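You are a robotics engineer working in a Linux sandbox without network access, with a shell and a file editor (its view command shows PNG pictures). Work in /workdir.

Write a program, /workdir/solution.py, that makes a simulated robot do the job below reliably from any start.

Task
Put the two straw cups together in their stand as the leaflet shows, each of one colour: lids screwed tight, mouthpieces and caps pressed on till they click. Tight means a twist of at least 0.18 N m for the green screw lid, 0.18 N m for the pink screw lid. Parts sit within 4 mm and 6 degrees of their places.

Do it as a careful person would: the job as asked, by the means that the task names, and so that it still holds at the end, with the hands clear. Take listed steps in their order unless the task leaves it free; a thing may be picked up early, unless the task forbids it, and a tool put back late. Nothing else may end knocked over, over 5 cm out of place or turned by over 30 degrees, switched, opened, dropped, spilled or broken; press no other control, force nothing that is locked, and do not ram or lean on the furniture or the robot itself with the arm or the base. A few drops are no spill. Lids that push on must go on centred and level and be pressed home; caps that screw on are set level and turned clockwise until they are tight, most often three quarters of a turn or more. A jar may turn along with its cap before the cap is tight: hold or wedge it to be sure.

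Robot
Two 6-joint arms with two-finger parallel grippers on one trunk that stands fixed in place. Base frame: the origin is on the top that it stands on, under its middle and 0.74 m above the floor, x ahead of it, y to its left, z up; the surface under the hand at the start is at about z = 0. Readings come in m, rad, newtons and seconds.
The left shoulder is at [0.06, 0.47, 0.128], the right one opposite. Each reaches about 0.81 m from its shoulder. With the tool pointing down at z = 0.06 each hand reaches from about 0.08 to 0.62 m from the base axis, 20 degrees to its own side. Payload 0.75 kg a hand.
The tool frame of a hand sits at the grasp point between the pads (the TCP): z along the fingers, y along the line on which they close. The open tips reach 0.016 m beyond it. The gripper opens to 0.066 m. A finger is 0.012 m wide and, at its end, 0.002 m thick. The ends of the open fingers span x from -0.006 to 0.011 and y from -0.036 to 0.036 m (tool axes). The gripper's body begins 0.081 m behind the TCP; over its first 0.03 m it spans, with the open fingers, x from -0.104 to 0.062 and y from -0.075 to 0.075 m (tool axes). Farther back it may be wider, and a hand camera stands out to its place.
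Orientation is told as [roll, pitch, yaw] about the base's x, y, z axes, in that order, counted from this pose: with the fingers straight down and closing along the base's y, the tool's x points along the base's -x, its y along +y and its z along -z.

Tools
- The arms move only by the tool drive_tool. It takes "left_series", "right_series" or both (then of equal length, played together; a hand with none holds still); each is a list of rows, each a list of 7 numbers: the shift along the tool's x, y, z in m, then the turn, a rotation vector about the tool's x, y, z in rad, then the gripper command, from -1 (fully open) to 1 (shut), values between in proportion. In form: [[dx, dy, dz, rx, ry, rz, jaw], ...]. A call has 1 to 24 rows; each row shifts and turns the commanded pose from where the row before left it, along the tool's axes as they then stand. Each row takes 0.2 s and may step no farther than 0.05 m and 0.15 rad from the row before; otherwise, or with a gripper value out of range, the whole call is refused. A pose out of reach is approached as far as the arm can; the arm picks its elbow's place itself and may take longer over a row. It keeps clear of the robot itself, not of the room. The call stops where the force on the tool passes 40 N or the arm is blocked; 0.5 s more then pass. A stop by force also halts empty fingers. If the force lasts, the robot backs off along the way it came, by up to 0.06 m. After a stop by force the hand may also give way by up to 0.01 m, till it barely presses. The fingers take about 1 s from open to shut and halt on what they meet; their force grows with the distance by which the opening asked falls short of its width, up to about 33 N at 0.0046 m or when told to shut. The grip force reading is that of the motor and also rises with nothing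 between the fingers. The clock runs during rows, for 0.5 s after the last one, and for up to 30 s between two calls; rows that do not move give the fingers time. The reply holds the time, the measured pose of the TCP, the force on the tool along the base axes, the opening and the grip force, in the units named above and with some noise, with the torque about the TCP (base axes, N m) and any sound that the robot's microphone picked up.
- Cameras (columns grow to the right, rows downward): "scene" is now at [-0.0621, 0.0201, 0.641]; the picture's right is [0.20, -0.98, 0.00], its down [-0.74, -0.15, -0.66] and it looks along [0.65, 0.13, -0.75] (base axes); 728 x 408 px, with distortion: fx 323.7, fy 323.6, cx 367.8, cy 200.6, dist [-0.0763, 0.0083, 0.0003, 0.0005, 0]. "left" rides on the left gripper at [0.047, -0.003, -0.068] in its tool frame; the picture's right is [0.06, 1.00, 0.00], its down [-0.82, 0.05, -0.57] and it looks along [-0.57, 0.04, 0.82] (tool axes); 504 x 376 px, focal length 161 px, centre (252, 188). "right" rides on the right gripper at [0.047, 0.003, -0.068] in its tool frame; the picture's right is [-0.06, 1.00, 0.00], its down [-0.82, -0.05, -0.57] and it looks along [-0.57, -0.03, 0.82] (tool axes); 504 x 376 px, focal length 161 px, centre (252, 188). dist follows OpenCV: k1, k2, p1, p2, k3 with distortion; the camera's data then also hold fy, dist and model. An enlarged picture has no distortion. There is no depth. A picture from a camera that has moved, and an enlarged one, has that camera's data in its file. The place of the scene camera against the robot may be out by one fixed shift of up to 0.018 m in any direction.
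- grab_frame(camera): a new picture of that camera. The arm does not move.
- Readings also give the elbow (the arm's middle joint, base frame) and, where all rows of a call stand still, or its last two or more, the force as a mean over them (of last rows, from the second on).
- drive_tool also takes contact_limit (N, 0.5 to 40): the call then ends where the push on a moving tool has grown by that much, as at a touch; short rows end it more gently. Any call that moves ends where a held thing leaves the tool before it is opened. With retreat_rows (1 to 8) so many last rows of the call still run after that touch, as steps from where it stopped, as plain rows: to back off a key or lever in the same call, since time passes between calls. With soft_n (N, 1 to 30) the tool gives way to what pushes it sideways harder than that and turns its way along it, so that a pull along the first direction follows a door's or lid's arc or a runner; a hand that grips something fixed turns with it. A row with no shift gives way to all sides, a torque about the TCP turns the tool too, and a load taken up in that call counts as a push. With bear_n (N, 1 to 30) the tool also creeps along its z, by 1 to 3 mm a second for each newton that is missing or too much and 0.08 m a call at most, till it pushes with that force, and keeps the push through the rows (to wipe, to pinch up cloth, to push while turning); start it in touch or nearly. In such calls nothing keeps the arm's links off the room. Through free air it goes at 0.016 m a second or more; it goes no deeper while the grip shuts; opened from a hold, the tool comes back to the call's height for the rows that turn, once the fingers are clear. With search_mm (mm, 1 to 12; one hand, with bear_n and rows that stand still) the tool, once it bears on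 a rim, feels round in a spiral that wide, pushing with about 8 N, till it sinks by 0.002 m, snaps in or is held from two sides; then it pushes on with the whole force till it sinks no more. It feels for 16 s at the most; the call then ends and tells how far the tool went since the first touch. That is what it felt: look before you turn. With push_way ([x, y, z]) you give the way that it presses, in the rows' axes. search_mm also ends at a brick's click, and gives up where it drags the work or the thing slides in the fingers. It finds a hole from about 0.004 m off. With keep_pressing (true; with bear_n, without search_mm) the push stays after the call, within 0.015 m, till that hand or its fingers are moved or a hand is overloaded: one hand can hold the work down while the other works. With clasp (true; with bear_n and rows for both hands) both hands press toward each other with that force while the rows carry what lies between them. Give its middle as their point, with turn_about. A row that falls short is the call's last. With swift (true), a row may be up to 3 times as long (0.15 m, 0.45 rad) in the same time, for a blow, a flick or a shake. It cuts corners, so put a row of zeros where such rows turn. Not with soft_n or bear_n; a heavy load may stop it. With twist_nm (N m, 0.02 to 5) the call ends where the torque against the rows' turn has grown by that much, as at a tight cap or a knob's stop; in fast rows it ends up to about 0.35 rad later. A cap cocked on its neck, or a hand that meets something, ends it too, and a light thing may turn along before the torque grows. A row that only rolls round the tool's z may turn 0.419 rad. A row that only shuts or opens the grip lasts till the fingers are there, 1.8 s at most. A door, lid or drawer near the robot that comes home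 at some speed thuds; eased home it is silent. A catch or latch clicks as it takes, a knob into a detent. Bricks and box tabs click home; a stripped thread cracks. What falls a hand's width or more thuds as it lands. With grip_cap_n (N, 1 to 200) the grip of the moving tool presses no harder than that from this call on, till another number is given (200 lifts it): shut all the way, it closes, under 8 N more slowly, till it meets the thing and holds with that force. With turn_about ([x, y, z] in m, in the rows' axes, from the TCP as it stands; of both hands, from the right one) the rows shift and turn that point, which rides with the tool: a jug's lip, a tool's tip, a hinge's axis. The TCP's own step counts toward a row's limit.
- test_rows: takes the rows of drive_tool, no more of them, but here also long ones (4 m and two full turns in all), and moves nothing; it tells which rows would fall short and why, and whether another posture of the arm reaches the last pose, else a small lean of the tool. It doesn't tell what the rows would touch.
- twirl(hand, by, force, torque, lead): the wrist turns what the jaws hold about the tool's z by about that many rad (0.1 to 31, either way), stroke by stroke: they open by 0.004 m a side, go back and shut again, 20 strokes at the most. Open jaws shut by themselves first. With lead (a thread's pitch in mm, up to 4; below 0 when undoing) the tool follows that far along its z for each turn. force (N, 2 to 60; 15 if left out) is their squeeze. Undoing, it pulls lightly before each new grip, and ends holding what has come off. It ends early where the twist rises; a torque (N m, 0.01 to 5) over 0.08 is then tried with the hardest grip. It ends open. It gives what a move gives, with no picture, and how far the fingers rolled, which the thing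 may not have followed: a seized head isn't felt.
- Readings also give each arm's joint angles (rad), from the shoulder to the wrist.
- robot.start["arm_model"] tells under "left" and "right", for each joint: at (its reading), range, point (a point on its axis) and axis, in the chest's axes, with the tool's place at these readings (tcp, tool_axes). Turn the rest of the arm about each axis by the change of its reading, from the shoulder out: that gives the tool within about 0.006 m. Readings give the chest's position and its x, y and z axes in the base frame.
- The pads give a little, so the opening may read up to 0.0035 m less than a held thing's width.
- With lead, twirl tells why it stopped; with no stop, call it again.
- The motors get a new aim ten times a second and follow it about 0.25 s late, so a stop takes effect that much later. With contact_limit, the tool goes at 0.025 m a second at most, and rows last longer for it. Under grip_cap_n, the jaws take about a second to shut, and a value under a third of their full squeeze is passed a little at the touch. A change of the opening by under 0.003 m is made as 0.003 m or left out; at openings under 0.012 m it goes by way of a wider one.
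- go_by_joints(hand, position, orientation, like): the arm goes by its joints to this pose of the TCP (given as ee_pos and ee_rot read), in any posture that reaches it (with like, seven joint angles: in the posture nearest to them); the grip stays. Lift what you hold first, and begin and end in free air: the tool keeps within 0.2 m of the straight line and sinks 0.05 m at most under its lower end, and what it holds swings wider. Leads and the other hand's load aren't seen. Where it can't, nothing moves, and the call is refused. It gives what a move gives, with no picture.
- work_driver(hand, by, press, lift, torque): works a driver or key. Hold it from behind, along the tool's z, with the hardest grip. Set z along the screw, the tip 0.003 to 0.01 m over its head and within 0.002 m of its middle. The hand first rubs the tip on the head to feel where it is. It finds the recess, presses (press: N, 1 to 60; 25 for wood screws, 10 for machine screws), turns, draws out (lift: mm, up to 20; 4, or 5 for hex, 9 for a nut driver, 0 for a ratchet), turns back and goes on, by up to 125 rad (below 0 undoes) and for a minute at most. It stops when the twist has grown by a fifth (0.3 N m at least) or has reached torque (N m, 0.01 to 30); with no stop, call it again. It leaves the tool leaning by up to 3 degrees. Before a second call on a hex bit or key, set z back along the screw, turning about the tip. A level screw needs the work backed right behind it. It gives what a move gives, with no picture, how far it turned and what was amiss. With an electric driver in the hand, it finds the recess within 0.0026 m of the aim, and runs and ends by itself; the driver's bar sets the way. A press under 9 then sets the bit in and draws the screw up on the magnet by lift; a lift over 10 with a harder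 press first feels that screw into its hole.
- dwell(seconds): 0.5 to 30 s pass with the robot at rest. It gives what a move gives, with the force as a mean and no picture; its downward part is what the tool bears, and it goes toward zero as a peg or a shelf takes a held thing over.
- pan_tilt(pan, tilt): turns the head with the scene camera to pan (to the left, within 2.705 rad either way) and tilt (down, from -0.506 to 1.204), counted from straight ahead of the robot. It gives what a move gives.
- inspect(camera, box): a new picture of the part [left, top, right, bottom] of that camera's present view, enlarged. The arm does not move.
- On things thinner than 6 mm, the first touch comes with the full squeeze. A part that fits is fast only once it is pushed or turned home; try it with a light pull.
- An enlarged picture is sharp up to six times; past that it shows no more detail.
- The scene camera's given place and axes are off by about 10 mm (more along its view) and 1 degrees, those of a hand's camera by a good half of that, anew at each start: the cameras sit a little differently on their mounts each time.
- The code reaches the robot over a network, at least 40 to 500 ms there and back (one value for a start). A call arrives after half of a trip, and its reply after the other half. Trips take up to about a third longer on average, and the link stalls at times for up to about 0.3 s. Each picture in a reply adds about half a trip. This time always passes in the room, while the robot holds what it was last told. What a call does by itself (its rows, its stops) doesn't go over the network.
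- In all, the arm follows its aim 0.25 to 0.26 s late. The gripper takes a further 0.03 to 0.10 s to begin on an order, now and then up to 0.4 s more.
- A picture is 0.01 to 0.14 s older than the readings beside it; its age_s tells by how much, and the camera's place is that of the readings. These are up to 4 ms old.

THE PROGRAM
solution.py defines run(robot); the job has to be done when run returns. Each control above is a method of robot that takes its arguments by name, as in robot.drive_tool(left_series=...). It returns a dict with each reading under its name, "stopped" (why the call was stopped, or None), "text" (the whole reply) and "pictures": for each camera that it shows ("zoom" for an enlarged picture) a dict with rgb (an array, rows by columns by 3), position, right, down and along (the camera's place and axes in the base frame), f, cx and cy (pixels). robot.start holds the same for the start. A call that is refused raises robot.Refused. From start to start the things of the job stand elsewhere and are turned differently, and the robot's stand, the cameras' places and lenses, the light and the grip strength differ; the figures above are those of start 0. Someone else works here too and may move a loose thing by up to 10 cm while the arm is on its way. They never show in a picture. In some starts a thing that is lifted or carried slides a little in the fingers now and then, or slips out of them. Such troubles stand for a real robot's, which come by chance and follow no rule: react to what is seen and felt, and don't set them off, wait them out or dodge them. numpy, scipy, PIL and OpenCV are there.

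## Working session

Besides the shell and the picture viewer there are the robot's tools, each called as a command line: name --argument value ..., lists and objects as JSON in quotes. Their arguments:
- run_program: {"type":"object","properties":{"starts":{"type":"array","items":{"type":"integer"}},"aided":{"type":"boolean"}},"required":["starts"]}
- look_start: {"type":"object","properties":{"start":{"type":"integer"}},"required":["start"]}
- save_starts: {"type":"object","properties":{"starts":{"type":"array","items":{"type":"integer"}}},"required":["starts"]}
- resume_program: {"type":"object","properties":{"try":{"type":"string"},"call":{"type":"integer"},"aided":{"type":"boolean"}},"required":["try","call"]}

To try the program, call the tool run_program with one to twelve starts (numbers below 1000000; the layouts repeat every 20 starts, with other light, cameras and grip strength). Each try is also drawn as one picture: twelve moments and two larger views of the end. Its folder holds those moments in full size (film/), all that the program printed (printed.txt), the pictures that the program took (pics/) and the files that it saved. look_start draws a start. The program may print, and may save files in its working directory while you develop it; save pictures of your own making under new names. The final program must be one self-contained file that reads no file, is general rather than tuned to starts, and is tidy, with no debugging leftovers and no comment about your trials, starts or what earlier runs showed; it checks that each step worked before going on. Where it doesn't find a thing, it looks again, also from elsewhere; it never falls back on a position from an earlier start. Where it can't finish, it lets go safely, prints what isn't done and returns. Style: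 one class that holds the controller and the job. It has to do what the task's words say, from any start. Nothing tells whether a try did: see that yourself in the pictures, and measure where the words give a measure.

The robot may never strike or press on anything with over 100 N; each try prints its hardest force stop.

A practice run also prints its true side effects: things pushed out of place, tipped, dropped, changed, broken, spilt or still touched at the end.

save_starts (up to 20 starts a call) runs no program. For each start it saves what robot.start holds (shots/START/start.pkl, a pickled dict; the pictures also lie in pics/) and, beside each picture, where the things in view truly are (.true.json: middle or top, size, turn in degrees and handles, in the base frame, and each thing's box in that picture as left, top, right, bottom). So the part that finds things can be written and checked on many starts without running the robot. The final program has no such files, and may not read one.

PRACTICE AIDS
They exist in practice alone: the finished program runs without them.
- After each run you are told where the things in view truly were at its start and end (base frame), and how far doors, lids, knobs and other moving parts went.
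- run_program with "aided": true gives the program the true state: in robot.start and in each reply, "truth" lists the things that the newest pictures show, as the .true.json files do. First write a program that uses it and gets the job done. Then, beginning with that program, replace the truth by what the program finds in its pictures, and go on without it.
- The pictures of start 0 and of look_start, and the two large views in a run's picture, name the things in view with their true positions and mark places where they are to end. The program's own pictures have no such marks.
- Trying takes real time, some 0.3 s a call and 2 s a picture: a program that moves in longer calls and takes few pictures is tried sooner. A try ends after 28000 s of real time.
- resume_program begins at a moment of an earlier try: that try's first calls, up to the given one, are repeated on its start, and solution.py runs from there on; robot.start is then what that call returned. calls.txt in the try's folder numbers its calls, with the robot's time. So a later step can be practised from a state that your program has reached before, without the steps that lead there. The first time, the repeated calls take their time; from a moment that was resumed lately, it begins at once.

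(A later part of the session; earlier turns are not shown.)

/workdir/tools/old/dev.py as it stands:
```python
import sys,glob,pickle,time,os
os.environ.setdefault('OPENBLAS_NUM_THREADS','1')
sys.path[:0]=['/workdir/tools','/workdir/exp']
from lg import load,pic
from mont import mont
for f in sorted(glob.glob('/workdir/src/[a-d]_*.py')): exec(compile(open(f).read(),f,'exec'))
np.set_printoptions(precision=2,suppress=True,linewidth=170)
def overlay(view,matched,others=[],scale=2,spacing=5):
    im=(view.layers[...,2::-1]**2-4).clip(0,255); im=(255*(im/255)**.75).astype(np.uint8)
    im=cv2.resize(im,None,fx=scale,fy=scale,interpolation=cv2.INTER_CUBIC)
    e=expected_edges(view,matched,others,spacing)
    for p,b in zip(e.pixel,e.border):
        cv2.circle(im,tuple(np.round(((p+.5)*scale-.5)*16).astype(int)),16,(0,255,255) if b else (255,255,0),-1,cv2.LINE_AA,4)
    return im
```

```bash
cd /workdir; ls runs/042_start307/pics/*.png | xargs -n1 basename | tr '\n' ' ' | sed 's/.png//g' | cut -c600-3500; echo; grep -n "inspect\|grab" runs/042_start307/calls.txt | awk '{print $1}' | cut -d: -f2 | tr '\n' ' ' | cut -c1-1200; cat tools/mont.py
```

```text
9_zoom 200_zoom 201_zoom 202_zoom 204_zoom 205_left 212_zoom 214_zoom 215_zoom 218_zoom 219_zoom 225_zoom 226_zoom 233_zoom 234_zoom 247_zoom 248_zoom 251_zoom 252_zoom 253_zoom 254_zoom 256_zoom 257_right 264_zoom 267_zoom 268_zoom 270_zoom 271_zoom 278_zoom 279_zoom 286_zoom 287_zoom 300_zoom 301_zoom 303_zoom 304_zoom 305_zoom 306_zoom 309_zoom 310_right 316_zoom 318_zoom 319_zoom 321_zoom 322_zoom 329_zoom 330_zoom 338_zoom 339_zoom 345_zoom 346_zoom 349_zoom 350_zoom 351_zoom 352_zoom 355_zoom 356_right 362_zoom 365_zoom 366_zoom 367_zoom 369_zoom 370_zoom 372_zoom 373_zoom 375_zoom 377_zoom 378_zoom 380_zoom 381_zoom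 399_zoom 400_zoom 401_zoom 402_zoom 405_zoom 406_right 410_zoom 411_right 418_zoom 420_zoom 421_zoom 423_zoom 424_zoom 426_zoom 428_zoom 429_zoom 431_zoom 432_zoom 435_zoom 437_zoom 438_zoom 447_zoom 448_zoom 449_zoom 450_zoom 453_zoom 454_right 456_zoom 457_zoom 458_zoom 459_zoom 461_left 464_zoom 465_right 468_zoom 469_zoom 470_zoom 471_zoom 473_left 477_zoom 478_right 480_zoom 481_zoom 482_zoom 483_zoom 486_left 490_zoom 491_right 494_zoom 495_zoom 496_zoom 497_zoom 499_left 502_left 504_left 506_left 508_left 510_left 513_right 515_right 518_zoom 519_right 522_zoom 523_zoom 524_zoom 525_zoom 527_left 529_zoom 530_zoom 531_zoom 532_zoom 535_zoom 536_right 549_zoom 551_zoom 552_zoom 554_zoom 555_zoom 564_zoom 565_zoom 575_zoom 576_zoom 593_zoom 594_zoom 596_zoom 597_zoom 599_zoom 600_zoom 614_zoom 616_zoom 617_zoom 645_zoom 647_zoom 650_zoom 651_zoom 653_zoom 654_zoom 655_zoom 656_zoom 658_zoom 659_right 663_zoom 664_right 673_zoom 674_zoom 675_zoom 676_zoom 678_zoom 679_right 685_zoom 700_zoom 701_zoom 702_zoom 703_zoom 706_zoom 707_right 717_zoom 720_zoom 721_zoom 724_zoom 725_zoom 733_zoom 734_zoom 742_zoom 743_zoom 745_zoom 746_zoom 760_zoom 761_zoom 769_zoom 770_zoom 783_zoom 784_zoom 787_zoom 788_zoom 790_zoom 791_zoom 808_zoom 809_zoom 810_zoom 811_zoom 813_zoom 814_left 821_zoom 825_zoom 826_zoom 828_zoom 829_zoom 835_zoom 836_zoom 844_zoom 845_zoom 849_zoom 850_zoom 853_zoom 854_zoom 856_zoom 857_zoom 879_zoom 

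5 6 7 8 10 12 14 16 18 20 24 26 28 32 34 37 39 41 43 46 48 50 53 54 55 56 58 59 67 68 69 70 72 73 83 85 86 88 89 94 95 104 105 120 121 123 124 125 126 128 129 135 137 138 140 141 149 150 156 157 169 170 172 173 174 175 177 178 184 186 187 189 190 196 197 204 205 217 218 220 221 222 223 225 226 233 235 236 238 239 246 247 254 255 267 268 270 271 272 273 275 276 282 284 285 287 288 294 295 303 304 310 311 313 314 315 316 319 320 326 328 329 330 332 333 335 336 338 340 341 343 344 360 361 362 363 366 367 371 372 378 380 381 383 384 386 388 389 391 392 394 396 397 406 407 408 409 411 412 414 415 416 417 419 422 423 425 426 427 428 430 434 435 437 438 439 440 442 446 447 450 451 452 453 455 457 459 461 463 465 468 470 473 474 476 477 478 479 481 483 484 485 486 489 490 502 504 505 507 508 517 518 528 529 545 546 548 549 551 552 566 568 569 596 598 601 602 604 605 606 607 609 610 613 614 623 624 625 626 628 629 635 649 650 651 652 655 656 666 669 670 672 673 681 682 690 691 693 694 708 709 717 718 730 731 734 735 737 738 755 756 757 758 760 761 768 771 772 774 775 781 782 790 791 795 796 799 800 802 803 824 
import sys,cv2,numpy as np
def mont(ims,cols,out,w=None):
    ims=[cv2.imread(i) if isinstance(i,str) else i for i in ims]
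    if w: ims=[cv2.resize(i,(w,int(i.shape[0]*w/i.shape[1])),interpolation=cv2.INTER_AREA) for i in ims]
    H=max(i.shape[0] for i in ims);W=max(i.shape[1] for i in ims)
    rows=(len(ims)+cols-1)//cols
    m=np.zeros((rows*H,cols*W,3),np.uint8)
    for k,i in enumerate(ims):
        r,c=divmod(k,cols); m[r*H:r*H+i.shape[0],c*W:c*W+i.shape[1]]=i
    cv2.imwrite(out,m)
if __name__=='__main__':
    mont(sys.argv[4:],int(sys.argv[2]),sys.argv[1],int(sys.argv[3]) or None)
```

```bash
cd /workdir; P=runs/042_start307/pics; python3 tools/mont.py /tmp/a.jpg 4 480 $P/300_zoom.png $P/301_zoom.png $P/355_zoom.png $P/356_right.png $P/362_zoom.png $P/365_zoom.png $P/366_zoom.png $P/367_zoom.png $P/369_zoom.png $P/370_zoom.png $P/372_zoom.png $P/373_zoom.png
```

```text
(no output)
```

View /tmp/a.jpg

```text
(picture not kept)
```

```bash
cd /workdir; cat src/e_arm.py src/f_plan.py; sed -n 1,87p src/b_parts.py
```

```text
# ---------------------------------------------------------------------------- the arms

SIDES = {"left": 1, "right": -1}
UPPER_ARM, FOREARM, HAND, ELBOW_OFFSET = 0.30587, 0.3, 0.1997, 0.196
JOINT_LOW = np.array([-2.6, -1.55, 0.47, -2.75, 0.3, -2.85])
JOINT_HIGH = np.array([2.6, 1.12, 2.88, 2.75, 2.08, 2.85])
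DEAD_BAND = np.array([2.2, 8.0, 3.8, 2.0, 2.0, 2.0]) * 1e-3
JOINT_STIFFNESS = np.array([43, 265, 227, 10, 37, 10])
DOWN = np.diag([-1.0, 1.0, -1.0])
WIDEST, TIP, PAD = 0.066, 0.0163, np.array([0.0033, 0, 0.01])

FINGER = np.array([(-2.5, -0.5, 17), (9.5, -0.5, 17), (-2.5, 3, 17), (9.5, 3, 17), (-14, -0.5, -55),
                   (-28, 28, -55), (25, -0.5, -43), (25, 27, -40), (34, -0.5, -55), (34, 28, -55)])
FINGERS = [shape(block(FINGER[:8] * (1, side, 1)), block(FINGER[4:] * (1, side, 1)),
                 box((-24, 30), (0, 30 * side), (-75, -55))) for side in (1, -1)]
PALM_BOXES = [((-20, 20), (-75, 75), (-100, -68)), ((-40, 22), (-35, 35), (-160, -82)),
              ((22, 62), (-10, 10), (-95, -68)), ((-112, -40), (-24, 24), (-145, -95))]
PALM = shape(*(box(*spans) for spans in PALM_BOXES), box((-22, 22), (-32, 32), (-220, -160)))
FOREARM_SHAPE = shape(rod((0, 0, -30), (0, 0, 200), 30), rod((0, 0, 200), (0, 0, 320), 40))
UPPER_ARM_SHAPE = shape(box((-75, 25), (-45, 45), (0, 330)))
ARM_FOOT = shape(rod((0, 0, 0), (0, 0, 14), 110), rod((0, 0, 0), (0, 0, 85), 78), rod((0, 0, 0), (0, 0, 165), 62),
                 box((-240, 0), (-55, 55), (0, 80)))
# The robot keeps its hands and wrists out of this space round each foot.
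FOOT_GUARD = shape(rod((0, 0, 0), (0, 0, 90), 116), rod((0, 0, 0), (0, 0, 170), 97))


def links(q):
    """Poses of the upper arm, the forearm and the tool, from the shoulder."""
    waist = about(EZ, q[..., 0])
    upper = waist @ about(EY, q[..., 1] + ELBOW_OFFSET)
    fore = waist @ about(EY, q[..., 1] + q[..., 2]) @ about(EZ, q[..., 3])
    tool = fore @ about(EY, q[..., 4]) @ about(EZ, q[..., 5])
    elbow = upper[..., 2] * UPPER_ARM
    return pose(upper), pose(fore, elbow), pose(tool, elbow + fore[..., 2] * FOREARM + tool[..., 2] * HAND)


def joints_for(T):
    """Joint angles, elbow up, for tool poses given from the shoulder."""
    wrist = T[..., :3, 3] - T[..., :3, 2] * HAND
    cosine = (norm(wrist) ** 2 - UPPER_ARM ** 2 - FOREARM ** 2) / (2 * UPPER_ARM * FOREARM)
    bend = np.arccos(np.clip(cosine, -1, 1))
    waist = np.arctan2(wrist[..., 1], wrist[..., 0])
    lean = (np.arctan2(norm(wrist[..., :2]), wrist[..., 2])
            - np.arctan2(FOREARM * np.sin(bend), UPPER_ARM + FOREARM * np.cos(bend)))
    M = (about(EZ, waist) @ about(EY, lean + bend)).swapaxes(-1, -2) @ T[..., :3, :3]
    return np.stack([waist, lean - ELBOW_OFFSET, bend + ELBOW_OFFSET, np.arctan2(M[..., 1, 2], M[..., 0, 2]),
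                     np.arccos(np.clip(M[..., 2, 2], -1, 1)), np.arctan2(M[..., 2, 1], -M[..., 2, 0])], -1)


def lead_for_push(q):
    """How far each soft joint has to be ordered beyond its place to press down with one newton."""
    return (links(q)[2][2, 3] - links(q + 1e-4 * np.eye(6))[2][:, 2, 3]) / 1e-4 / JOINT_STIFFNESS


def joint_room(q):
    return np.minimum(q - JOINT_LOW, JOINT_HIGH - q).min(-1)


def jaw_for(gap):
    return max(1 - 2 * gap / WIDEST, -1.0)


def finger_things(arm):
    return [thing("finger", form, arm.pose @ pose(p=EY * side * arm.gap / 2), None, arm)
            for form, side in zip(FINGERS, (1, -1))]


def arm_things(arm):
    upper, fore, _ = links(arm.q)
    return finger_things(arm) + [thing("palm", PALM, arm.pose, None, arm),
                                 thing("forearm", FOREARM_SHAPE, arm.base @ fore),
                                 thing("upper arm", UPPER_ARM_SHAPE, arm.base @ upper)]


def hand_balls(gap):
    """Rows of x, y, z and radius that fill the hand."""
    balls = []
    for back in (1.3, 4, 7.5, 12, 18, 26, 36, 48, 62):
        radius = 1.1 + 0.21 * back
        low, high = -2 - 0.36 * back + 0.8 * radius, 8.7 + 0.3 * back - 0.8 * radius
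        balls += [(x, side * (gap / MM / 2 + radius), TIP / MM - back, radius)
                  for x in np.linspace(low, high, 3) for side in (1, -1)]
    for spans in PALM_BOXES:
        xs, ys, zs = (np.linspace(a + 8, b - 8, 2 + (b - a - 16) // 28) for a, b in spans)
        balls += [(x, y, z, 13) for x in xs for y in ys for z in zs]
    return np.array(balls) * MM


def room_around(arm, q, gap, things, load=None, slack=0):
    """The least clearance of the hand, the arm and the load's points in each posture."""
    upper, fore, tool = (arm.base @ T for T in links(q))
    balls = hand_balls(gap)
    balls[:, 3] += slack * np.maximum(-balls[:, 2], 0)
    if load is not None:
        balls = np.vstack([balls, np.c_[load, np.zeros(len(load))]])
    bone, elbow = np.linspace(0.03, FOREARM, 10)[:, None] * EZ, np.array([(-0.05, 0, 0.29), (0, 0, 0.31)])
    points = np.concatenate([apply_each(tool, balls[:, :3]), apply_each(fore, bone), apply_each(upper, elbow)], 1)
    room = clearance(points, np.r_[balls[:, 3], np.full(12, 0.042)], things).min(1, initial=1)
    lens = apply_each(inverse(fore) @ tool, balls[(balls[:, 0] < -0.09) & (balls[:, 3] > 0), :3])
    lens[..., 2] = np.maximum(lens[..., 2] - FOREARM, 0)
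    return np.minimum(room, norm(lens).min(1) - 0.045)


MODEL_SPREAD = np.r_[np.array([10, 10, 5]) * MM, np.array([0.5, 0.5, 0.01]) * DEG, [5 * MM] * 3, [0.6 * DEG] * 3,
                     np.array([0.8, 0.5, 0.5, 2.5, 2.5, 2.5]) * DEG]


def use_model(arm, model):
    """Sets where the shoulder and the camera truly sit and how the joints' readings err."""
    arm.model, arm.offsets = model, model[12:]
    arm.base = arm.stand = nudged(pose(p=arm.shoulder), model[:3], model[3:6])
    arm.mount = nudged(arm.told_mount, model[6:9], model[9:12])


def calibrate(arm, sightings):
    """Fits the arm's model to (joint readings, true camera pose, weights) sightings."""
    def misses(model):
        use_model(arm, model)
        cameras = arm.base @ links(readings + arm.offsets)[2] @ arm.mount
        return np.array([weights @ difference(seen, T) for (_, seen, weights), T in zip(sightings, cameras)])

    readings, model, trust = np.array([q for q, _, _ in sightings]), arm.model, 1
    for _ in range(4):
        miss = misses(model)
        rates = np.array([((miss - misses(model + step)) * trust).ravel() / 1e-3
                          for step in np.diag(MODEL_SPREAD) * 1e-3])
        model = model + MODEL_SPREAD * np.linalg.solve(rates @ rates.T + np.eye(len(model)),
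                                                       rates @ (miss * trust).ravel() - model / MODEL_SPREAD)
        trust = 1 / np.hypot(1, norm(misses(model)) / 4)[:, None]
    return norm(misses(model))


# ---------------------------------------------------------------------------- planning

def through(*postures):
    """Close joint waypoints from one posture to the next."""
    return np.vstack([np.linspace(a, b, 2 + int(norm((b - a) * (1, 1, 0.8, 0.4, 0.4, 0.25)) / 0.025))
                      for a, b in zip(postures, postures[1:])])


def free_path(arm, goal, things, random):
    """A short way to the goal's joint angles that keeps well clear of the things, or None."""
    load = apply(arm.hold, arm.load.shape.skin) if arm.load else None
    gap = max(arm.gap, WIDEST * (1 - arm.jaw) / 2)
    ends = room_around(arm, np.array([arm.q, goal]), gap, things, load)

    def is_free(path, wanted):
        tips = links(path)[2][:, :3, 3]
        allowed = np.minimum((ends - 2 * MM + 0.15 * norm(tips[:, None] - tips[[0, -1]])).min(1), wanted)
        return all(np.all(room_around(arm, path[::k], gap, things, load) >= allowed[::k]) for k in (5, 1))

    def raised(q, height):
        T = links(q)[2]
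        options = joints_for(pose(T[:3, :3], T[:3, 3] * np.linspace(1, (0.6, 0.6, 1), 9) + EZ * height))
        return options[np.argmax(np.minimum(joint_room(options), 0))]

    heights = 0, 0.03, 0.065, 0.1, 0.17
    routes = [(), *product([raised(arm.q, z) for z in heights], [raised(goal, z) for z in heights])]
    middle = (arm.q + goal) / 2 * (1, 0, 0, 1, 1, 1) + (0, -0.3, 1.6, 0, 0, 0)
    for via in middle + random.normal(size=(24, 6)) * (0.4, 0.3, 0.3, 0.5, 0.3, 0.5):
        routes.append((raised(arm.q, random.uniform(0, 0.12)), via, raised(goal, random.uniform(0, 0.12))))
    paths = sorted((through(arm.q, *route, goal) for route in routes
                    if all(joint_room(q) > -0.05 for q in route)), key=len)
    return next((path for wanted in (0.028, 0.01) for path in paths if is_free(path, wanted)), None)


def viewing_postures(arm, target, things, random, count=9):
    """Postures with widely differing wrists from which the hand's camera sees the target."""
    x, y, z, heading, tilt, spin = random.uniform((-0.2, -0.05, 0.17, -np.pi, 0, -np.pi),
                                                  (0.08, 0.3, 0.26, np.pi, 1.1, np.pi), (3000, 6)).T
    tools = pose(about(EZ, heading) @ about(EY, tilt) @ about(EZ, spin) @ DOWN, target + np.c_[x, y * arm.sign, z])
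    cameras, q = tools @ arm.mount, joints_for(inverse(arm.base) @ tools)
    facing = np.sum(unit(target - cameras[:, :3, 3]) * (tools[:, :3, :3] @ (-0.8, 0, 0.6)), 1)
    q = q[(joint_room(q) > 0.2) & (facing > 0.8) & (np.abs(q[:, 3]) < 1.8)]
    q = q[room_around(arm, q, WIDEST, things + [thing("parts", TABLE, pose(p=EZ * 0.11))]) > 0.029]
    chosen = [q[norm(q - arm.q).argmin()]]
    while len(chosen) < count:
        chosen.append(q[norm((q[:, None] - chosen) * (2, 1, 1, 1, 1.5, 0.6)).min(1).argmax()])
    tour = [chosen.pop(0)]
    while chosen:
        tour.append(chosen.pop(norm(chosen - tour[-1]).argmin()))
    return tour


# Where a part may be held, in mm: x, z, width and the depth of the tips beyond that point;
# then a cost and the angles in degrees by which the line of closing is turned from y, about x and about z.
GRIP_SITES = {
    CUP: [(0, 86, 52, 8, 0, 0, 0), (0, 85, 52, 5, 0.3, 0, 0), (0, 58, 58.6, 10, 1.5, 0, 0),
          (0, 20, 55, 12, 1.5, 0, 0)],
    RING: [(50, 1, 7, 10, 0, 0, 0), (56.3, -17, 7, 7, 1, 0, 0), *((56.2, -14, 7, 5, 2, 0, a) for a in (-60, 60, 90)),
           *((41.5, 3, 7, bite, cost, roll, 0) for bite, cost in ((7, 0.4), (4.5, 0.8))
             for roll in range(-75, 76, 15))],
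    STRAW: [(0, 103, 10, 11, 0, 0, 0), (0, 104, 10, 6, 0.4, 0, 0), (0, 62, 7, 7, 1.2, 0, 0), (0, 40, 7, 5, 1.6, 0, 0)],
    LID: [(0, 23, 37.8, 3, 0, 0, 0), (0, 24.5, 37.8, 3, 0.6, 0, 0), (0, 12, 59.6, 6, 0.8, 0, 0),
          (0, 13.4, 26.8, -9, 2, 90, 0)],
    MOUTHPIECE: [(0, 11, 17, 5.5, 0, 0, 0), (0, 11, 17, 3.5, 0.3, 0, 0), (0, 19, 38, 4.5, 1.2, 90, 0)],
    CAP: [(0, 30, 44.4, 11, 0, 0, 0), (0, 34, 44.4, 6, 0.4, 0, 0), (0, 15, 44.2, 7, 1, 0, 0),
          (0, 27.5, 55, -2, 2, 90, 0)],
}
# Manners of taking it: how much wider the fingers open in mm, by how many degrees they may stand
# askew, so that a lying part swings into line as they close, and a cost.
MANNERS = [(13, 0, 0), (7, 0, 1.2), (19, 24, 1), (19, -24, 1)]
BACK_OFF, MARGIN = 0.05, 2.5 * MM


@cache
def grips_for(kind):
    """Poses of the tool on a part at which only the pads touch it; held tells the pose once they have closed."""
    def touch(tools, *gaps):
        balls = np.vstack([hand_balls(gap) for gap in gaps])
        return clearance(apply_each(tools, balls[:, :3]), balls[:, 3], [part]).min(1) < 0.3 * MM

    part, grips = thing(kind, SHAPES[kind], pose()), []
    for x, z, width, bite, cost, roll, yaw in GRIP_SITES[kind]:
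        pitches, flips = [0] if roll == 90 else range(-170, 181, 10), [0, 180] if x or roll else [0]
        pitch, flip = np.reshape(np.meshgrid(pitches, flips), (2, -1)) * DEG
        site, pads = pose(p=(x * MM, 0, z * MM)), pose(p=(-PAD[0], 0, bite * MM - TIP))
        turns = pose(rot(np.array([roll, 0, yaw]) * DEG) @ about(EY, pitch) @ DOWN @ about(EZ, flip))
        turns = turns[~touch(site @ turns @ pads, (width + 2.5) * MM)]
        holds = [Record(tool=T, gap=min((width + 10) * MM, WIDEST), skew=0) for T in site @ turns @ pads]
        for spare, skew, extra in MANNERS if kind in (STRAW, MOUTHPIECE, CAP) and not roll else MANNERS[:2]:
            tools, gap = site @ pose(about(EX, skew * DEG)) @ turns @ pads, min((width + spare) * MM, WIDEST)
            grips += [Record(tool=T, gap=gap, skew=skew, held=held, width=width * MM, cost=cost + extra)
                      for T, held, blocked in zip(tools, holds, touch(tools, gap)) if not blocked]
    return grips


def approaches(arm, kind, T, grips, things, rise, eye=None, slack=0, margin=MARGIN):
    """For each grip, the cost and the best tool pose for taking a part from pose T or leaving it there.

    The part is also raised by rise, the hand keeps out of the sight of eye if it can, and there is
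    room for it to swing about the pads by the angle slack.
    """
    count = 2 if kind == RING else 72 if len(grips) == 1 else 36
    level = swing(EZ, T[:3, 2]) @ about(EZ, np.arctan2(T[1, 2], T[0, 2]))
    spun = pose((T[:3, :3] if kind == RING else level) @ about(EZ, np.arange(count) * 2 * np.pi / count), T[:3, 3])
    tools = spun @ np.array([grip.tool for grip in grips])[:, None]
    q = joints_for(inverse(arm.stand) @ np.stack([tools, tools @ pose(p=-EZ * BACK_OFF), pose(p=EZ * rise) @ tools]))
    room, (gaps, skews) = joint_room(q).min(0) - slack, np.array([(grip.gap, grip.skew) for grip in grips]).T
    possible = (room > 0) & (np.abs(q - q[0]).max((0, -1)) < 0.8) & (tools[..., 2, 2] < 0.3 - slack)
    possible &= (skews == 0)[:, None] | (np.abs(spun[:, 2, 0]) > 0.85)
    space = np.zeros(room.shape)
    for gap in np.unique(gaps):
        chosen = possible & (gaps == gap)[:, None]
        space[chosen] = 1
        for stage in q:
            space[chosen] = np.minimum(space[chosen], room_around(arm, stage[chosen], gap, things, slack=slack))
            chosen &= space > margin
    cost = (0.4 * np.arccos(np.clip(-tools[..., 2, 2], -1, 1)) ** 2 + 1.5 * np.clip(1 - room / 0.3, 0, 1) ** 2
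            + 2 * np.clip(1 - space / 0.008, 0, 1) ** 2 + 0.02 * norm(q[0, ..., 3::2]) ** 2)
    if eye is not None:
        palm = (tools @ (-0.02, 0, -0.11, 1))[..., :3] - T[:3, 3]
        cost += np.clip(1.2 - norm(np.cross(palm, unit(eye - T[:3, 3]))) / 0.08, 0, 0.7)
    cost[~possible | (space <= margin)] = np.inf
    return cost.min(1), tools[np.arange(len(grips)), cost.argmin(1)]


# ---------------------------------------------------------------------------- the kit, in mm

def handle_ring():
    solids = [lathe([(27.9, 0), (32.5, 0), (32.5, 6), (26.7, 6), (26.7, 1.5)])]
    bend = [(31, 3), (47.5, 3), (53.2, 0.2), (55.8, -7.1), (56.8, -25.9), (46.7, -37.5)]
    for side in (1, -1):
        path = np.array([(side * x, 0, z) for x, z in bend], float)
        solids += [rod(a, b + unit(b - a) * 0.8, 3.5) for a, b in zip(path, path[1:])]
    return shape(*solids)


COLOURS = ("green", "pink")
CUP, RING, STRAW, LID, MOUTHPIECE, CAP = KINDS = (
    "cup", "handle ring", "valve straw", "screw lid", "mouthpiece", "dust cap")
PUSH_FITS = MOUTHPIECE, CAP
SHAPES = {
    CUP: shape(lathe([(0, 0), (24.6, 0), (26.6, 2), (29.8, 72), (26, 72), (26, 92), (23.6, 92), (23.6, 3),
                      (0, 3)])),
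    RING: handle_ring(),
    STRAW: shape(lathe([(2.5, 0), (3.5, 0), (3.5, 76), (22, 76), (22.8, 79.7), (25.2, 79.7), (25.2, 81.8),
                        (4.9, 81.8), (4.95, 113), (4.6, 114), (2.7, 114)])),
    LID: shape(lathe([(27, 0), (29.8, 0), (29.8, 18.8), (18.9, 18.8), (18.9, 26.8), (6.5, 26.8), (6.5, 16.3),
                      (27, 16.3)])),
    MOUTHPIECE: shape(lathe([(6.4, 0), (8.5, 0), (8.5, 17.8), (4.8, 24.1), (4.1, 38), (2.6, 38), (2.6, 16),
                             (6.4, 16)])),
    CAP: shape(lathe([(20.6, 0), (22.2, 0), (22, 39.3), (19.8, 48.7), (14, 54.9), (0, 54.9), (0, 53),
                      (20.3, 41)])),
}
RESTING_TILTS = {CUP: (0, 87, 180), RING: (0, 53, 180), STRAW: (0, 75, 123), LID: (0, 90, 180),
                 MOUTHPIECE: (0, 90), CAP: (0, 90, 180)}
STOPOVER_TILTS = {CUP: (0, 87), RING: (53, 80), STRAW: (75,), LID: (0, 90), MOUTHPIECE: (0, 90), CAP: (0, 90)}


def joint(mate, mouth, height, home, entry, rise, squeeze, give):
    """How a part goes on its mate, in mm.

    mouth is the height on the mate at which they meet, height that at which the part comes to rest
    and home that at which it is fast. entry and rise tell how far above its rest the part begins to
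    fit closely and is wholly clear. squeeze is the grip's force in newtons, give the part's softness.
    """
    return Record(mate=mate, mouth=mouth * MM, height=height * MM, travel=(height - home) * MM, entry=entry * MM,
                  rise=rise * MM, squeeze=squeeze, give=give)


JOINTS = {
    CUP: joint("socket", 20, 0, 0, 20, 45, 17, 0.005),
    RING: joint(CUP, 92, 72, 72, 20, 75, 22, 1e-9),
    STRAW: joint(CUP, 92, 12.4, 12.4, 3, 98, 12, 0.03),
    LID: joint(CUP, 92, 85.3, 79.2, 26, 48, 20, 0.002),
    MOUTHPIECE: joint(STRAW, 114, 100, 95, 14, 34, 11, 0.03),
    CAP: joint(LID, 26.8, 20.6, 19.2, 6.2, 64, 17, 0.01),
}
PITCH, THREAD = 4 * MM, 3 * np.pi
TIGHT = 0.235  # N m: the 0.18 that are asked for, and a margin for the wrist's friction
TWIST_NOISE = 0.135  # N m by which a single reading has to pass that
# Where the fingertips bear on a part to fasten it, in mm: the height on the part and their gap.
BEARINGS = {LID: (18.8, 50), MOUTHPIECE: (23.5, 10.5), CAP: (55, 12)}

BOARD = shape(box((-135, 135), (-359.5, 359.5), (0, 9)))
BED = shape(box((-135, 135), (-359.5, 359.5), (-100, 9)), box((-45.4, 45.4), (-114, 114), (-100, 19)))
PLATE = shape(box((-45.4, 45.4), (-114, 114), (11.3, 19)))
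SOCKET = shape(lathe([(28.2, 0), (34, 0), (34, 20), (30.2, 20), (28.2, 18)]))
RING_POST = shape(lathe([(0, 9), (31, 9), (31, 55), (24.5, 55), (24.5, 58), (0, 58)]))
STRAW_POST = shape(lathe([(5.5, 9), (16.9, 9), (16.9, 87), (5.5, 87)]))
PIN = shape(rod((0, 0, 9), (0, 0, 16.3), 3.9))
LEAFLET = shape(box((0, 2), (-210, 210), (0, 297)))
PRINT = shape(box((0, 2), (-210, 210), (45, 297)))
TABLE = shape(box((-2000, 2000), (-2000, 2000), (-500, 0)))
WALLS = shape(box((387, 900), (-2000, 2000), (0, 2000)), box((-2000, 2000), (-1300, -735), (140, 2000)),
              box((-2000, 2000), (-1300, -772), (0, 140)))
MAST = shape(rod((0, 0, 0), (0, 0, 15), 54), box((-38, 38), (-38, 38), (0, 55)), rod((0, 0, 0), (-90, 0, 450), 24))


def fixtures_on(board, colours):
    """The board with its posts and the stand; colours names the left and the right socket's."""
    def fixed(name, form, colour, *place):
        return thing(name, form, board.pose @ pose(p=np.array(place) * MM), colour, board)

    things = [fixed("board", BOARD, "wood", 0, 0, 0), fixed("plate", PLATE, "white", 0, 0, 0)]
    for side, colour in zip((1, -1), colours):
        things += [fixed("socket", SOCKET, colour, 0, 68 * side, 19),
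                   fixed("ring post", RING_POST, "wood", 78, 285.3 * side, 0),
                   fixed("straw post", STRAW_POST, "wood", 85, 175.1 * side, 0),
                   fixed("pin", PIN, "wood", -100, 65 * side, 0)]
    return things
```

```bash
cd /workdir; cat build.py; cat tools/dev_tail.py; ./build.py
```

```text
#!/usr/bin/env python3
"""build.py [final] [resume=RUN:CALL] [exp=FILE]"""
import sys,glob,re
a=dict(x.split('=') if '=' in x else (x,1) for x in sys.argv[1:])
s=''.join(open(f).read() for f in sorted(glob.glob('/workdir/src/[a-z]_*.py')))
if 'final' in a:
    s=re.sub(r'(?m)^ *(note|checkpoint)\(.*\n','',s)
else:
    r=a.get('resume'); p=r and '/workdir/runs/%s/state%s.pkl'%tuple(r.split(':'))
    s='import os\nos.environ["OPENBLAS_NUM_THREADS"]="1"\n'+s+open('/workdir/tools/dev_tail.py').read()+f'\n_RESUME={p!r}\n'+(open(a['exp']).read() if 'exp' in a else '')
compile(s,'solution.py','exec'); open(a.get('out','/workdir/solution.py'),'w').write(s); print(s.count('\n'),'lines')


# ============================================================================ development wrapper
import os as _os, pickle as _pickle, time as _time, traceback as _traceback
np.set_printoptions(precision=2, suppress=True, linewidth=200)
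cv2.setNumThreads(1)
_D = Record(log=None, text=None, calls=0, shots=0, time=0, job=None)


def _fmt(a):
    if isinstance(a, (float, np.floating)): return f"{a:.2f}"
    if isinstance(a, (list, tuple)): return "(" + " ".join(map(_fmt, a)) + ")"
    return str(a)


def overlay(view, matched, others=[], scale=2, spacing=6):
    im = (view.layers[..., 2::-1] ** 2 - 4).clip(0, 255); im = (255 * (im / 255) ** .75).astype(np.uint8)
    im = cv2.resize(im, None, fx=scale, fy=scale, interpolation=cv2.INTER_CUBIC)
    e = expected_edges(view, matched, others, spacing)
    for p, b in zip(e.pixel, e.border):
        cv2.circle(im, tuple(np.round(((p + .5) * scale - .5) * 16).astype(int)), 14, (0, 255, 255) if b else (255, 255, 0), -1, cv2.LINE_AA, 4)
    return im


def note(tag, *args):
    if args and hasattr(args[0], "layers"):
        _D.shots += 1
        if _D.text: cv2.imwrite(f"o{_D.shots:03d}_{tag}.jpg", overlay(*args, scale=1 if args[0].size[0] > 600 else 1.5), [1, 85])
        args = (f"o{_D.shots:03d}",)
        return
    print(f"[{_D.calls} o{_D.shots}]", tag, *map(_fmt, args), file=_D.text, flush=True)


def checkpoint(job):
    if _D.text:
        _pickle.dump({k: v for k, v in vars(job).items() if k != "robot"}, open(f"state{_D.calls}.pkl", "wb"))
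    note("checkpoint", _D.time)


def _forms():
    return {**{k: v for k, v in globals().items() if isinstance(v, Record) and hasattr(v, "cones")}, **SHAPES}


class _Pack(_pickle.Pickler):
    def persistent_id(self, x):
        return self.names.get(id(x))


def _dump_measure(job, arm, views, *rest):
    pack = _Pack(_D.measures)
    pack.names = {id(v): k for k, v in _forms().items()}
    pack.names.update({id(v.layers): k - len(views) + 1 for k, v in enumerate(views)})
    _pickle.dump((_D.calls, rest[0].name), _D.measures)
    pack.dump(({k: v for k, v in vars(job).items() if k not in ("robot", "reply")}, arm, views, *rest))
    _D.measures.flush()
    return _measure(job, arm, views, *rest)


_measure = StrawCupJob.measure


def _refresh(job):
    fresh = StrawCupJob(job.robot)
    for part, new in zip(job.parts + job.arms, fresh.parts + fresh.arms):
        for k, v in vars(new).items(): vars(part).setdefault(k, v)
    for part in job.parts: part.shape = SHAPES[part.kind]
    job.room[1].shape = WALLS
    job.room[2:] = [thing('guard', FOOT_GUARD, f.pose) for f in job.frame[1:]]
    for k, v in vars(fresh).items(): vars(job).setdefault(k, v)


class _Logged:
    def __init__(self, robot, start):
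        self._robot, self.start, self.Refused = robot, start, robot.Refused
        self._keep("start", {}, start)

    def _keep(self, name, args, reply):
        r = dict(reply)
        r["pictures"] = {c: {**p, "rgb": cv2.imencode(".png", p["rgb"])[1]} for c, p in reply["pictures"].items()}
        _pickle.dump((name, args, r), _D.log); _D.log.flush()

    def __getattr__(self, name):
        def call(**args):
            reply = getattr(self._robot, name)(**args)
            _D.calls += 1; _D.time = reply.get("time", _D.time)
            self._keep(name, args, reply)
            if reply.get("heard"): note("HEARD", reply["heard"])
            return reply
        return call


def run(robot):
    _D.log, _D.text = open("log.pkl", "wb"), open("notes.txt", "w")
    _D.measures, StrawCupJob.measure = open("measures.pkl", "wb"), _dump_measure
    try:
        if robot.start["time"] > 1 and _RESUME:
            start = _pickle.load(open(_os.path.dirname(_RESUME) + "/log.pkl", "rb"))[2]
            for p in start["pictures"].values(): p["rgb"] = cv2.imdecode(p["rgb"], 1)
            job = StrawCupJob(_Logged(robot, start))
            vars(job).update(_pickle.load(open(_RESUME, "rb")))
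            _D.calls = int(_os.path.basename(_RESUME)[5:-4])
            _refresh(job)
            StrawCupJob.prepare = lambda self: None
        else:
            job = StrawCupJob(_Logged(robot, robot.start))
        (_experiment if "_experiment" in globals() else StrawCupJob.run)(job)
    except Exception:
        note("CRASH", _traceback.format_exc()); print(_traceback.format_exc()[-100:])
    note("cpu", _time.process_time(), "sim", _D.time)
2048 lines
```

run_program --starts '[307,327,347]' --aided true

```text
start 307: the program ran to its end; ended at 1122 s after 920 calls; force stops 0; side effects: none; picture: runs/043_start307/film.png
truly, at the start (base frame, m): green cup middle [0.461, 0.121, 0.055], turned -112.0 degrees; green handle ring middle [0.403, 0.243, 0.033], turned -16.0 degrees; green valve straw middle [0.186, 0.091, 0.057], turned 85.0 degrees; pink cup middle [0.227, -0.291, 0.055], turned -124.0 degrees; pink handle ring middle [0.438, -0.385, 0.039], turned -90.0 degrees; pink valve straw middle [0.464, -0.207, 0.025], turned -107.0 degrees; green screw lid middle [0.28, 0.113, 0.023], turned -124.0 degrees; green mouthpiece middle [0.452, -0.144, 0.017], turned 95.0 degrees; green dust cap middle [0.246, 0.007, 0.031], turned 167.0 degrees; pink screw lid middle [0.275, -0.39, 0.023], turned -90.0 degrees; pink mouthpiece middle [0.53, -0.273, 0.008], turned -150.0 degrees; pink dust cap middle [0.477, -0.066, 0.031], turned 132.0 degrees; white cup stand middle [0.36, -0.1, 0.024], turned -90.0 degrees; straw cup board middle [0.36, -0.1, 0.044], turned -90.0 degrees; straw cup leaflet middle [0.642, -0.082, 0.133], turned -91.0 degrees
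truly, at the end (base frame, m): green cup middle [0.36, -0.033, 0.065], turned -107.0 degrees; green handle ring middle [0.36, -0.033, 0.074], turned -90.0 degrees; green valve straw middle [0.36, -0.034, 0.088], turned 56.0 degrees; pink cup middle [0.361, -0.169, 0.065], turned -120.0 degrees; pink handle ring middle [0.363, -0.169, 0.074], turned -90.0 degrees; green screw lid middle [0.36, -0.033, 0.111], turned 58.0 degrees; green mouthpiece middle [0.36, -0.034, 0.146], turned -68.0 degrees; green dust cap middle [0.36, -0.033, 0.145], turned 57.0 degrees; pink screw lid middle [0.361, -0.169, 0.111], turned 104.0 degrees; pink dust cap middle [0.361, -0.169, 0.145], turned -7.0 degrees; yellow t-shirt middle [0.335, 0.518, 0.032], its own corners (two of the hem, then the upper outer ends) [[0.34, 0.439, 0.001], [0.332, 0.511, 0.001], [0.434, 0.567, 0.001], [0.259, 0.463, 0.001]], the middle of its top edge [0.358, 0.602, 0.005], 21% lying open

start 327: the program ran to its end; ended at 1194 s after 886 calls; force stops 0; side effects: none; picture: runs/043_start327/film.png
truly, at the start (base frame, m): green cup middle [0.461, 0.121, 0.055], turned -112.0 degrees; green handle ring middle [0.403, 0.243, 0.033], turned -16.0 degrees; green valve straw middle [0.186, 0.091, 0.057], turned 85.0 degrees; pink cup middle [0.227, -0.291, 0.055], turned -124.0 degrees; pink handle ring middle [0.438, -0.385, 0.039], turned -90.0 degrees; pink valve straw middle [0.464, -0.207, 0.025], turned -107.0 degrees; green screw lid middle [0.28, 0.113, 0.023], turned -124.0 degrees; green mouthpiece middle [0.452, -0.144, 0.017], turned 95.0 degrees; green dust cap middle [0.246, 0.007, 0.031], turned 167.0 degrees; pink screw lid middle [0.275, -0.39, 0.023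], turned -90.0 degrees; pink mouthpiece middle [0.53, -0.273, 0.008], turned -150.0 degrees; pink dust cap middle [0.477, -0.066, 0.031], turned 132.0 degrees; white cup stand middle [0.36, -0.1, 0.024], turned -90.0 degrees; straw cup board middle [0.36, -0.1, 0.044], turned -90.0 degrees; straw cup leaflet middle [0.642, -0.082, 0.133], turned -91.0 degrees
truly, at the end (base frame, m): green cup middle [0.36, -0.032, 0.065], turned -102.0 degrees; green handle ring middle [0.359, -0.033, 0.074], turned -90.0 degrees; pink cup middle [0.361, -0.167, 0.065], turned -122.0 degrees; pink handle ring middle [0.362, -0.167, 0.074], turned -90.0 degrees; green screw lid middle [0.36, -0.032, 0.111], turned 68.0 degrees; green mouthpiece middle [0.36, -0.033, 0.146], turned -68.0 degrees; green dust cap middle [0.36, -0.032, 0.145], turned 43.0 degrees; pink screw lid middle [0.361, -0.167, 0.111], turned 113.0 degrees; pink dust cap middle [0.361, -0.167, 0.145], turned -5.0 degrees; yellow t-shirt middle [0.335, 0.518, 0.032], its own corners (two of the hem, then the upper outer ends) [[0.34, 0.439, 0.001], [0.332, 0.511, 0.001], [0.434, 0.567, 0.001], [0.259, 0.463, 0.001]], the middle of its top edge [0.358, 0.602, 0.005], 21% lying open

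start 347: the program ran to its end; ended at 1243 s after 856 calls; force stops 0; side effects: none; picture: runs/043_start347/film.png
truly, at the start (base frame, m): green cup middle [0.461, 0.121, 0.055], turned -112.0 degrees; green handle ring middle [0.403, 0.243, 0.033], turned -16.0 degrees; green valve straw middle [0.186, 0.091, 0.057], turned 85.0 degrees; pink cup middle [0.227, -0.291, 0.055], turned -124.0 degrees; pink handle ring middle [0.438, -0.385, 0.039], turned -90.0 degrees; pink valve straw middle [0.464, -0.207, 0.025], turned -107.0 degrees; green screw lid middle [0.28, 0.113, 0.023], turned -124.0 degrees; green mouthpiece middle [0.452, -0.144, 0.017], turned 95.0 degrees; green dust cap middle [0.246, 0.007, 0.031], turned 167.0 degrees; pink screw lid middle [0.275, -0.39, 0.023], turned -90.0 degrees; pink mouthpiece middle [0.53, -0.273, 0.008], turned -150.0 degrees; pink dust cap middle [0.477, -0.066, 0.031], turned 132.0 degrees; white cup stand middle [0.36, -0.1, 0.024], turned -90.0 degrees; straw cup board middle [0.36, -0.1, 0.044], turned -90.0 degrees; straw cup leaflet middle [0.642, -0.082, 0.133], turned -91.0 degrees
truly, at the end (base frame, m): green cup middle [0.361, -0.032, 0.065], turned -105.0 degrees; green handle ring middle [0.36, -0.033, 0.074], turned -90.0 degrees; pink cup middle [0.361, -0.167, 0.065], turned -119.0 degrees; pink handle ring middle [0.362, -0.167, 0.074], turned -89.0 degrees; green screw lid middle [0.361, -0.032, 0.111], turned 67.0 degrees; green dust cap middle [0.361, -0.032, 0.145], turned 83.0 degrees; pink screw lid middle [0.361, -0.167, 0.111], turned 115.0 degrees; pink dust cap middle [0.361, -0.167, 0.145], turned -5.0 degrees; yellow t-shirt middle [0.336, 0.518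, 0.032], its own corners (two of the hem, then the upper outer ends) [[0.34, 0.439, 0.001], [0.332, 0.511, 0.001], [0.434, 0.567, 0.001], [0.259, 0.463, 0.001]], the middle of its top edge [0.359, 0.602, 0.005], 21% lying open
```

```bash
cd /workdir; python3 tools/end.py '043*'; for s in 307 327 347; do echo == $s; grep -n -A14 "plan pink valve straw" runs/043_start$s/notes.txt | cut -c1-190; done
```

```text
043_start307 t 1122.3 yaw [0.0, 0.0] BAD p.ring[ 3 -1  0]t0
043_start327 t 1193.9 yaw [0.0, 0.0] OK
043_start347 t 1242.7 yaw [0.0, 1.0] OK
== 307
272:[309 o72] plan pink valve straw right 0.89 0.00 0.17 0.72 tilt 18.75 70.00  10.00 23.00 0
273-[313 o74]   measure [-0.12 -0.21 -0.3   0.11  0.03 -0.14] pink valve straw 0.92 65 0.79 14  
274-[313 o74]   pick moved [-0.05  0.1  -0.75 -0.23 -0.96 -0.02] 7.18 6.99
275-[314 o74]   slid [-1.1  -0.25  2.12 -0.14 -0.52  0.28]
276-[315 o74]   slid [ 0.09 -0.22  1.35  0.01 -0.38  0.23]
277-[315 o74]   settle [-0.12 -1.79 -2.37] -1.10
278-[316 o74]   settle [0.37 0.22 0.74] -1.40
279-[317 o74]   gripped 7.40 10.00 18.50
280-[318 o74]   slid [ 0.43  0.6   6.13  0.43 -0.55 -0.18]
281-[319 o75]   measure [-0.2   0.15  0.27  0.1  -0.13 -0.11] pink valve straw 0.77 75 1.00 6 
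282-[319 o75]   in hand [-0.13  0.03 -0.05 -0.68  1.13 -1.14] 15.06
283-[322 o77]   measure [ 0.09  0.45  0.34  0.08 -0.08 -0.09] pink valve straw 0.99 79 0.94 63  
284-[322 o77]   off pink valve straw [ -0.76   0.91 103.2 ] 4.67 12.94 mate [  0.22 -68.29  19.62] 0.14
285-[323 o77]   slid [ 0.88 -0.45 -2.3  -0.43  0.26 -0.25]
286-[325 o79]   measure [-0.72  0.92  0.3  -0.19 -0.12 -0.31] pink valve straw 0.83 54 0.91 91  
== 327
275:[311 o72] plan pink valve straw right 0.90 0.00 0.17 0.72 tilt 18.75 70.00  10.00 23.00 0
276-[315 o74]   measure [-0.02 -0.16  0.27  0.04  0.04 -0.12] pink valve straw 0.93 71 0.92 12  
277-[315 o74]   pick moved [ 0.15 -0.12 -0.81 -0.23 -0.98  0.07] 7.04 6.89
278-[316 o74]   slid [ 0.33 -0.25  3.93 -0.02 -0.56  0.01]
279-[317 o74]   slid [-1.17 -0.28 -0.86 -0.1  -0.32 -0.09]
280-[317 o74]   settle [-1.4  -1.89 -4.57] -0.10
281-[318 o74]   settle [ 0.51 -0.07  0.32] -0.90
282-[319 o74]   gripped 7.40 10.00 15.70
283-[320 o74]   slid [ 0.49  0.39  4.69  0.07 -0.33  0.  ]
284-[321 o75]   measure [-0.56 -0.04  0.03 -0.12 -0.06 -0.13] pink valve straw 0.83 72 0.82 17 
285-[321 o75]   in hand [ 2.17 -0.01 -3.33  0.02 -2.18 -1.19] 14.71
286-[324 o77]   measure [ 0.53  0.21  0.36  0.07 -0.02  0.25] pink valve straw 0.96 98 1.00 41  
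287-[324 o77]   off pink valve straw [  0.61  -0.72 103.42] 3.17 14.26 mate [  0.96 -67.34  19.5 ] 0.01
288-[325 o77]   slid [ 0.66 -0.13 -1.33 -0.25  0.37 -0.23]
289-[327 o79]   measure [-0.43  0.68  0.45 -0.09 -0.03 -0.19] pink valve straw 0.94 49 0.98 59  
== 347
261:[295 o72] plan pink valve straw right 0.88 0.00 0.16 0.72 tilt 18.75 70.00  10.00 23.00 0
262-[299 o74]   measure [ 0.43  0.47  0.3  -0.03  0.08 -0.13] pink valve straw 0.92 71 0.92 12  
263-[299 o74]   pick moved [ 0.04  0.14 -0.65 -0.19 -0.82  0.01] 7.38 7.41
264-[300 o74]   slid [-0.2  -0.28  0.91 -0.05 -0.27  0.22]
265-[301 o74]   slid [-0.45 -1.13 -1.83 -0.19 -0.15  0.31]
266-[301 o74]   settle [-0.68 -2.74 -5.55] 0.40
267-[302 o74]   settle [-0.51  0.07 -1.05] -0.60
268-[303 o74]   gripped 7.70 10.00 14.00
269-[304 o74]   slid [ 0.51 -0.23  6.43  0.27 -0.51 -0.29]
270-[305 o75]   measure [ 0.22  0.46  0.45 -0.07  0.03 -0.15] pink valve straw 0.85 74 0.81 16 
271-[305 o75]   in hand [ 0.96 -0.1  -0.81 -0.1  -2.04 -0.92] 14.20
272-[308 o77]   measure [ 1.2  -0.9  -0.35  0.08  0.09  0.22] pink valve straw 0.99 97 0.97 40  
273-[308 o77]   off pink valve straw [ -0.02  -2.67 101.59] 1.91 13.98 mate [ -0.08 -67.02  19.49] 0.06
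274-[309 o77]   slid [ 0.25  0.34 -3.12 -0.2   0.27 -0.21]
275-[311 o79]   measure [ 0.38  0.37 -0.48 -0.13 -0.05  0.03] pink valve straw 0.92 51 0.95 76  
```

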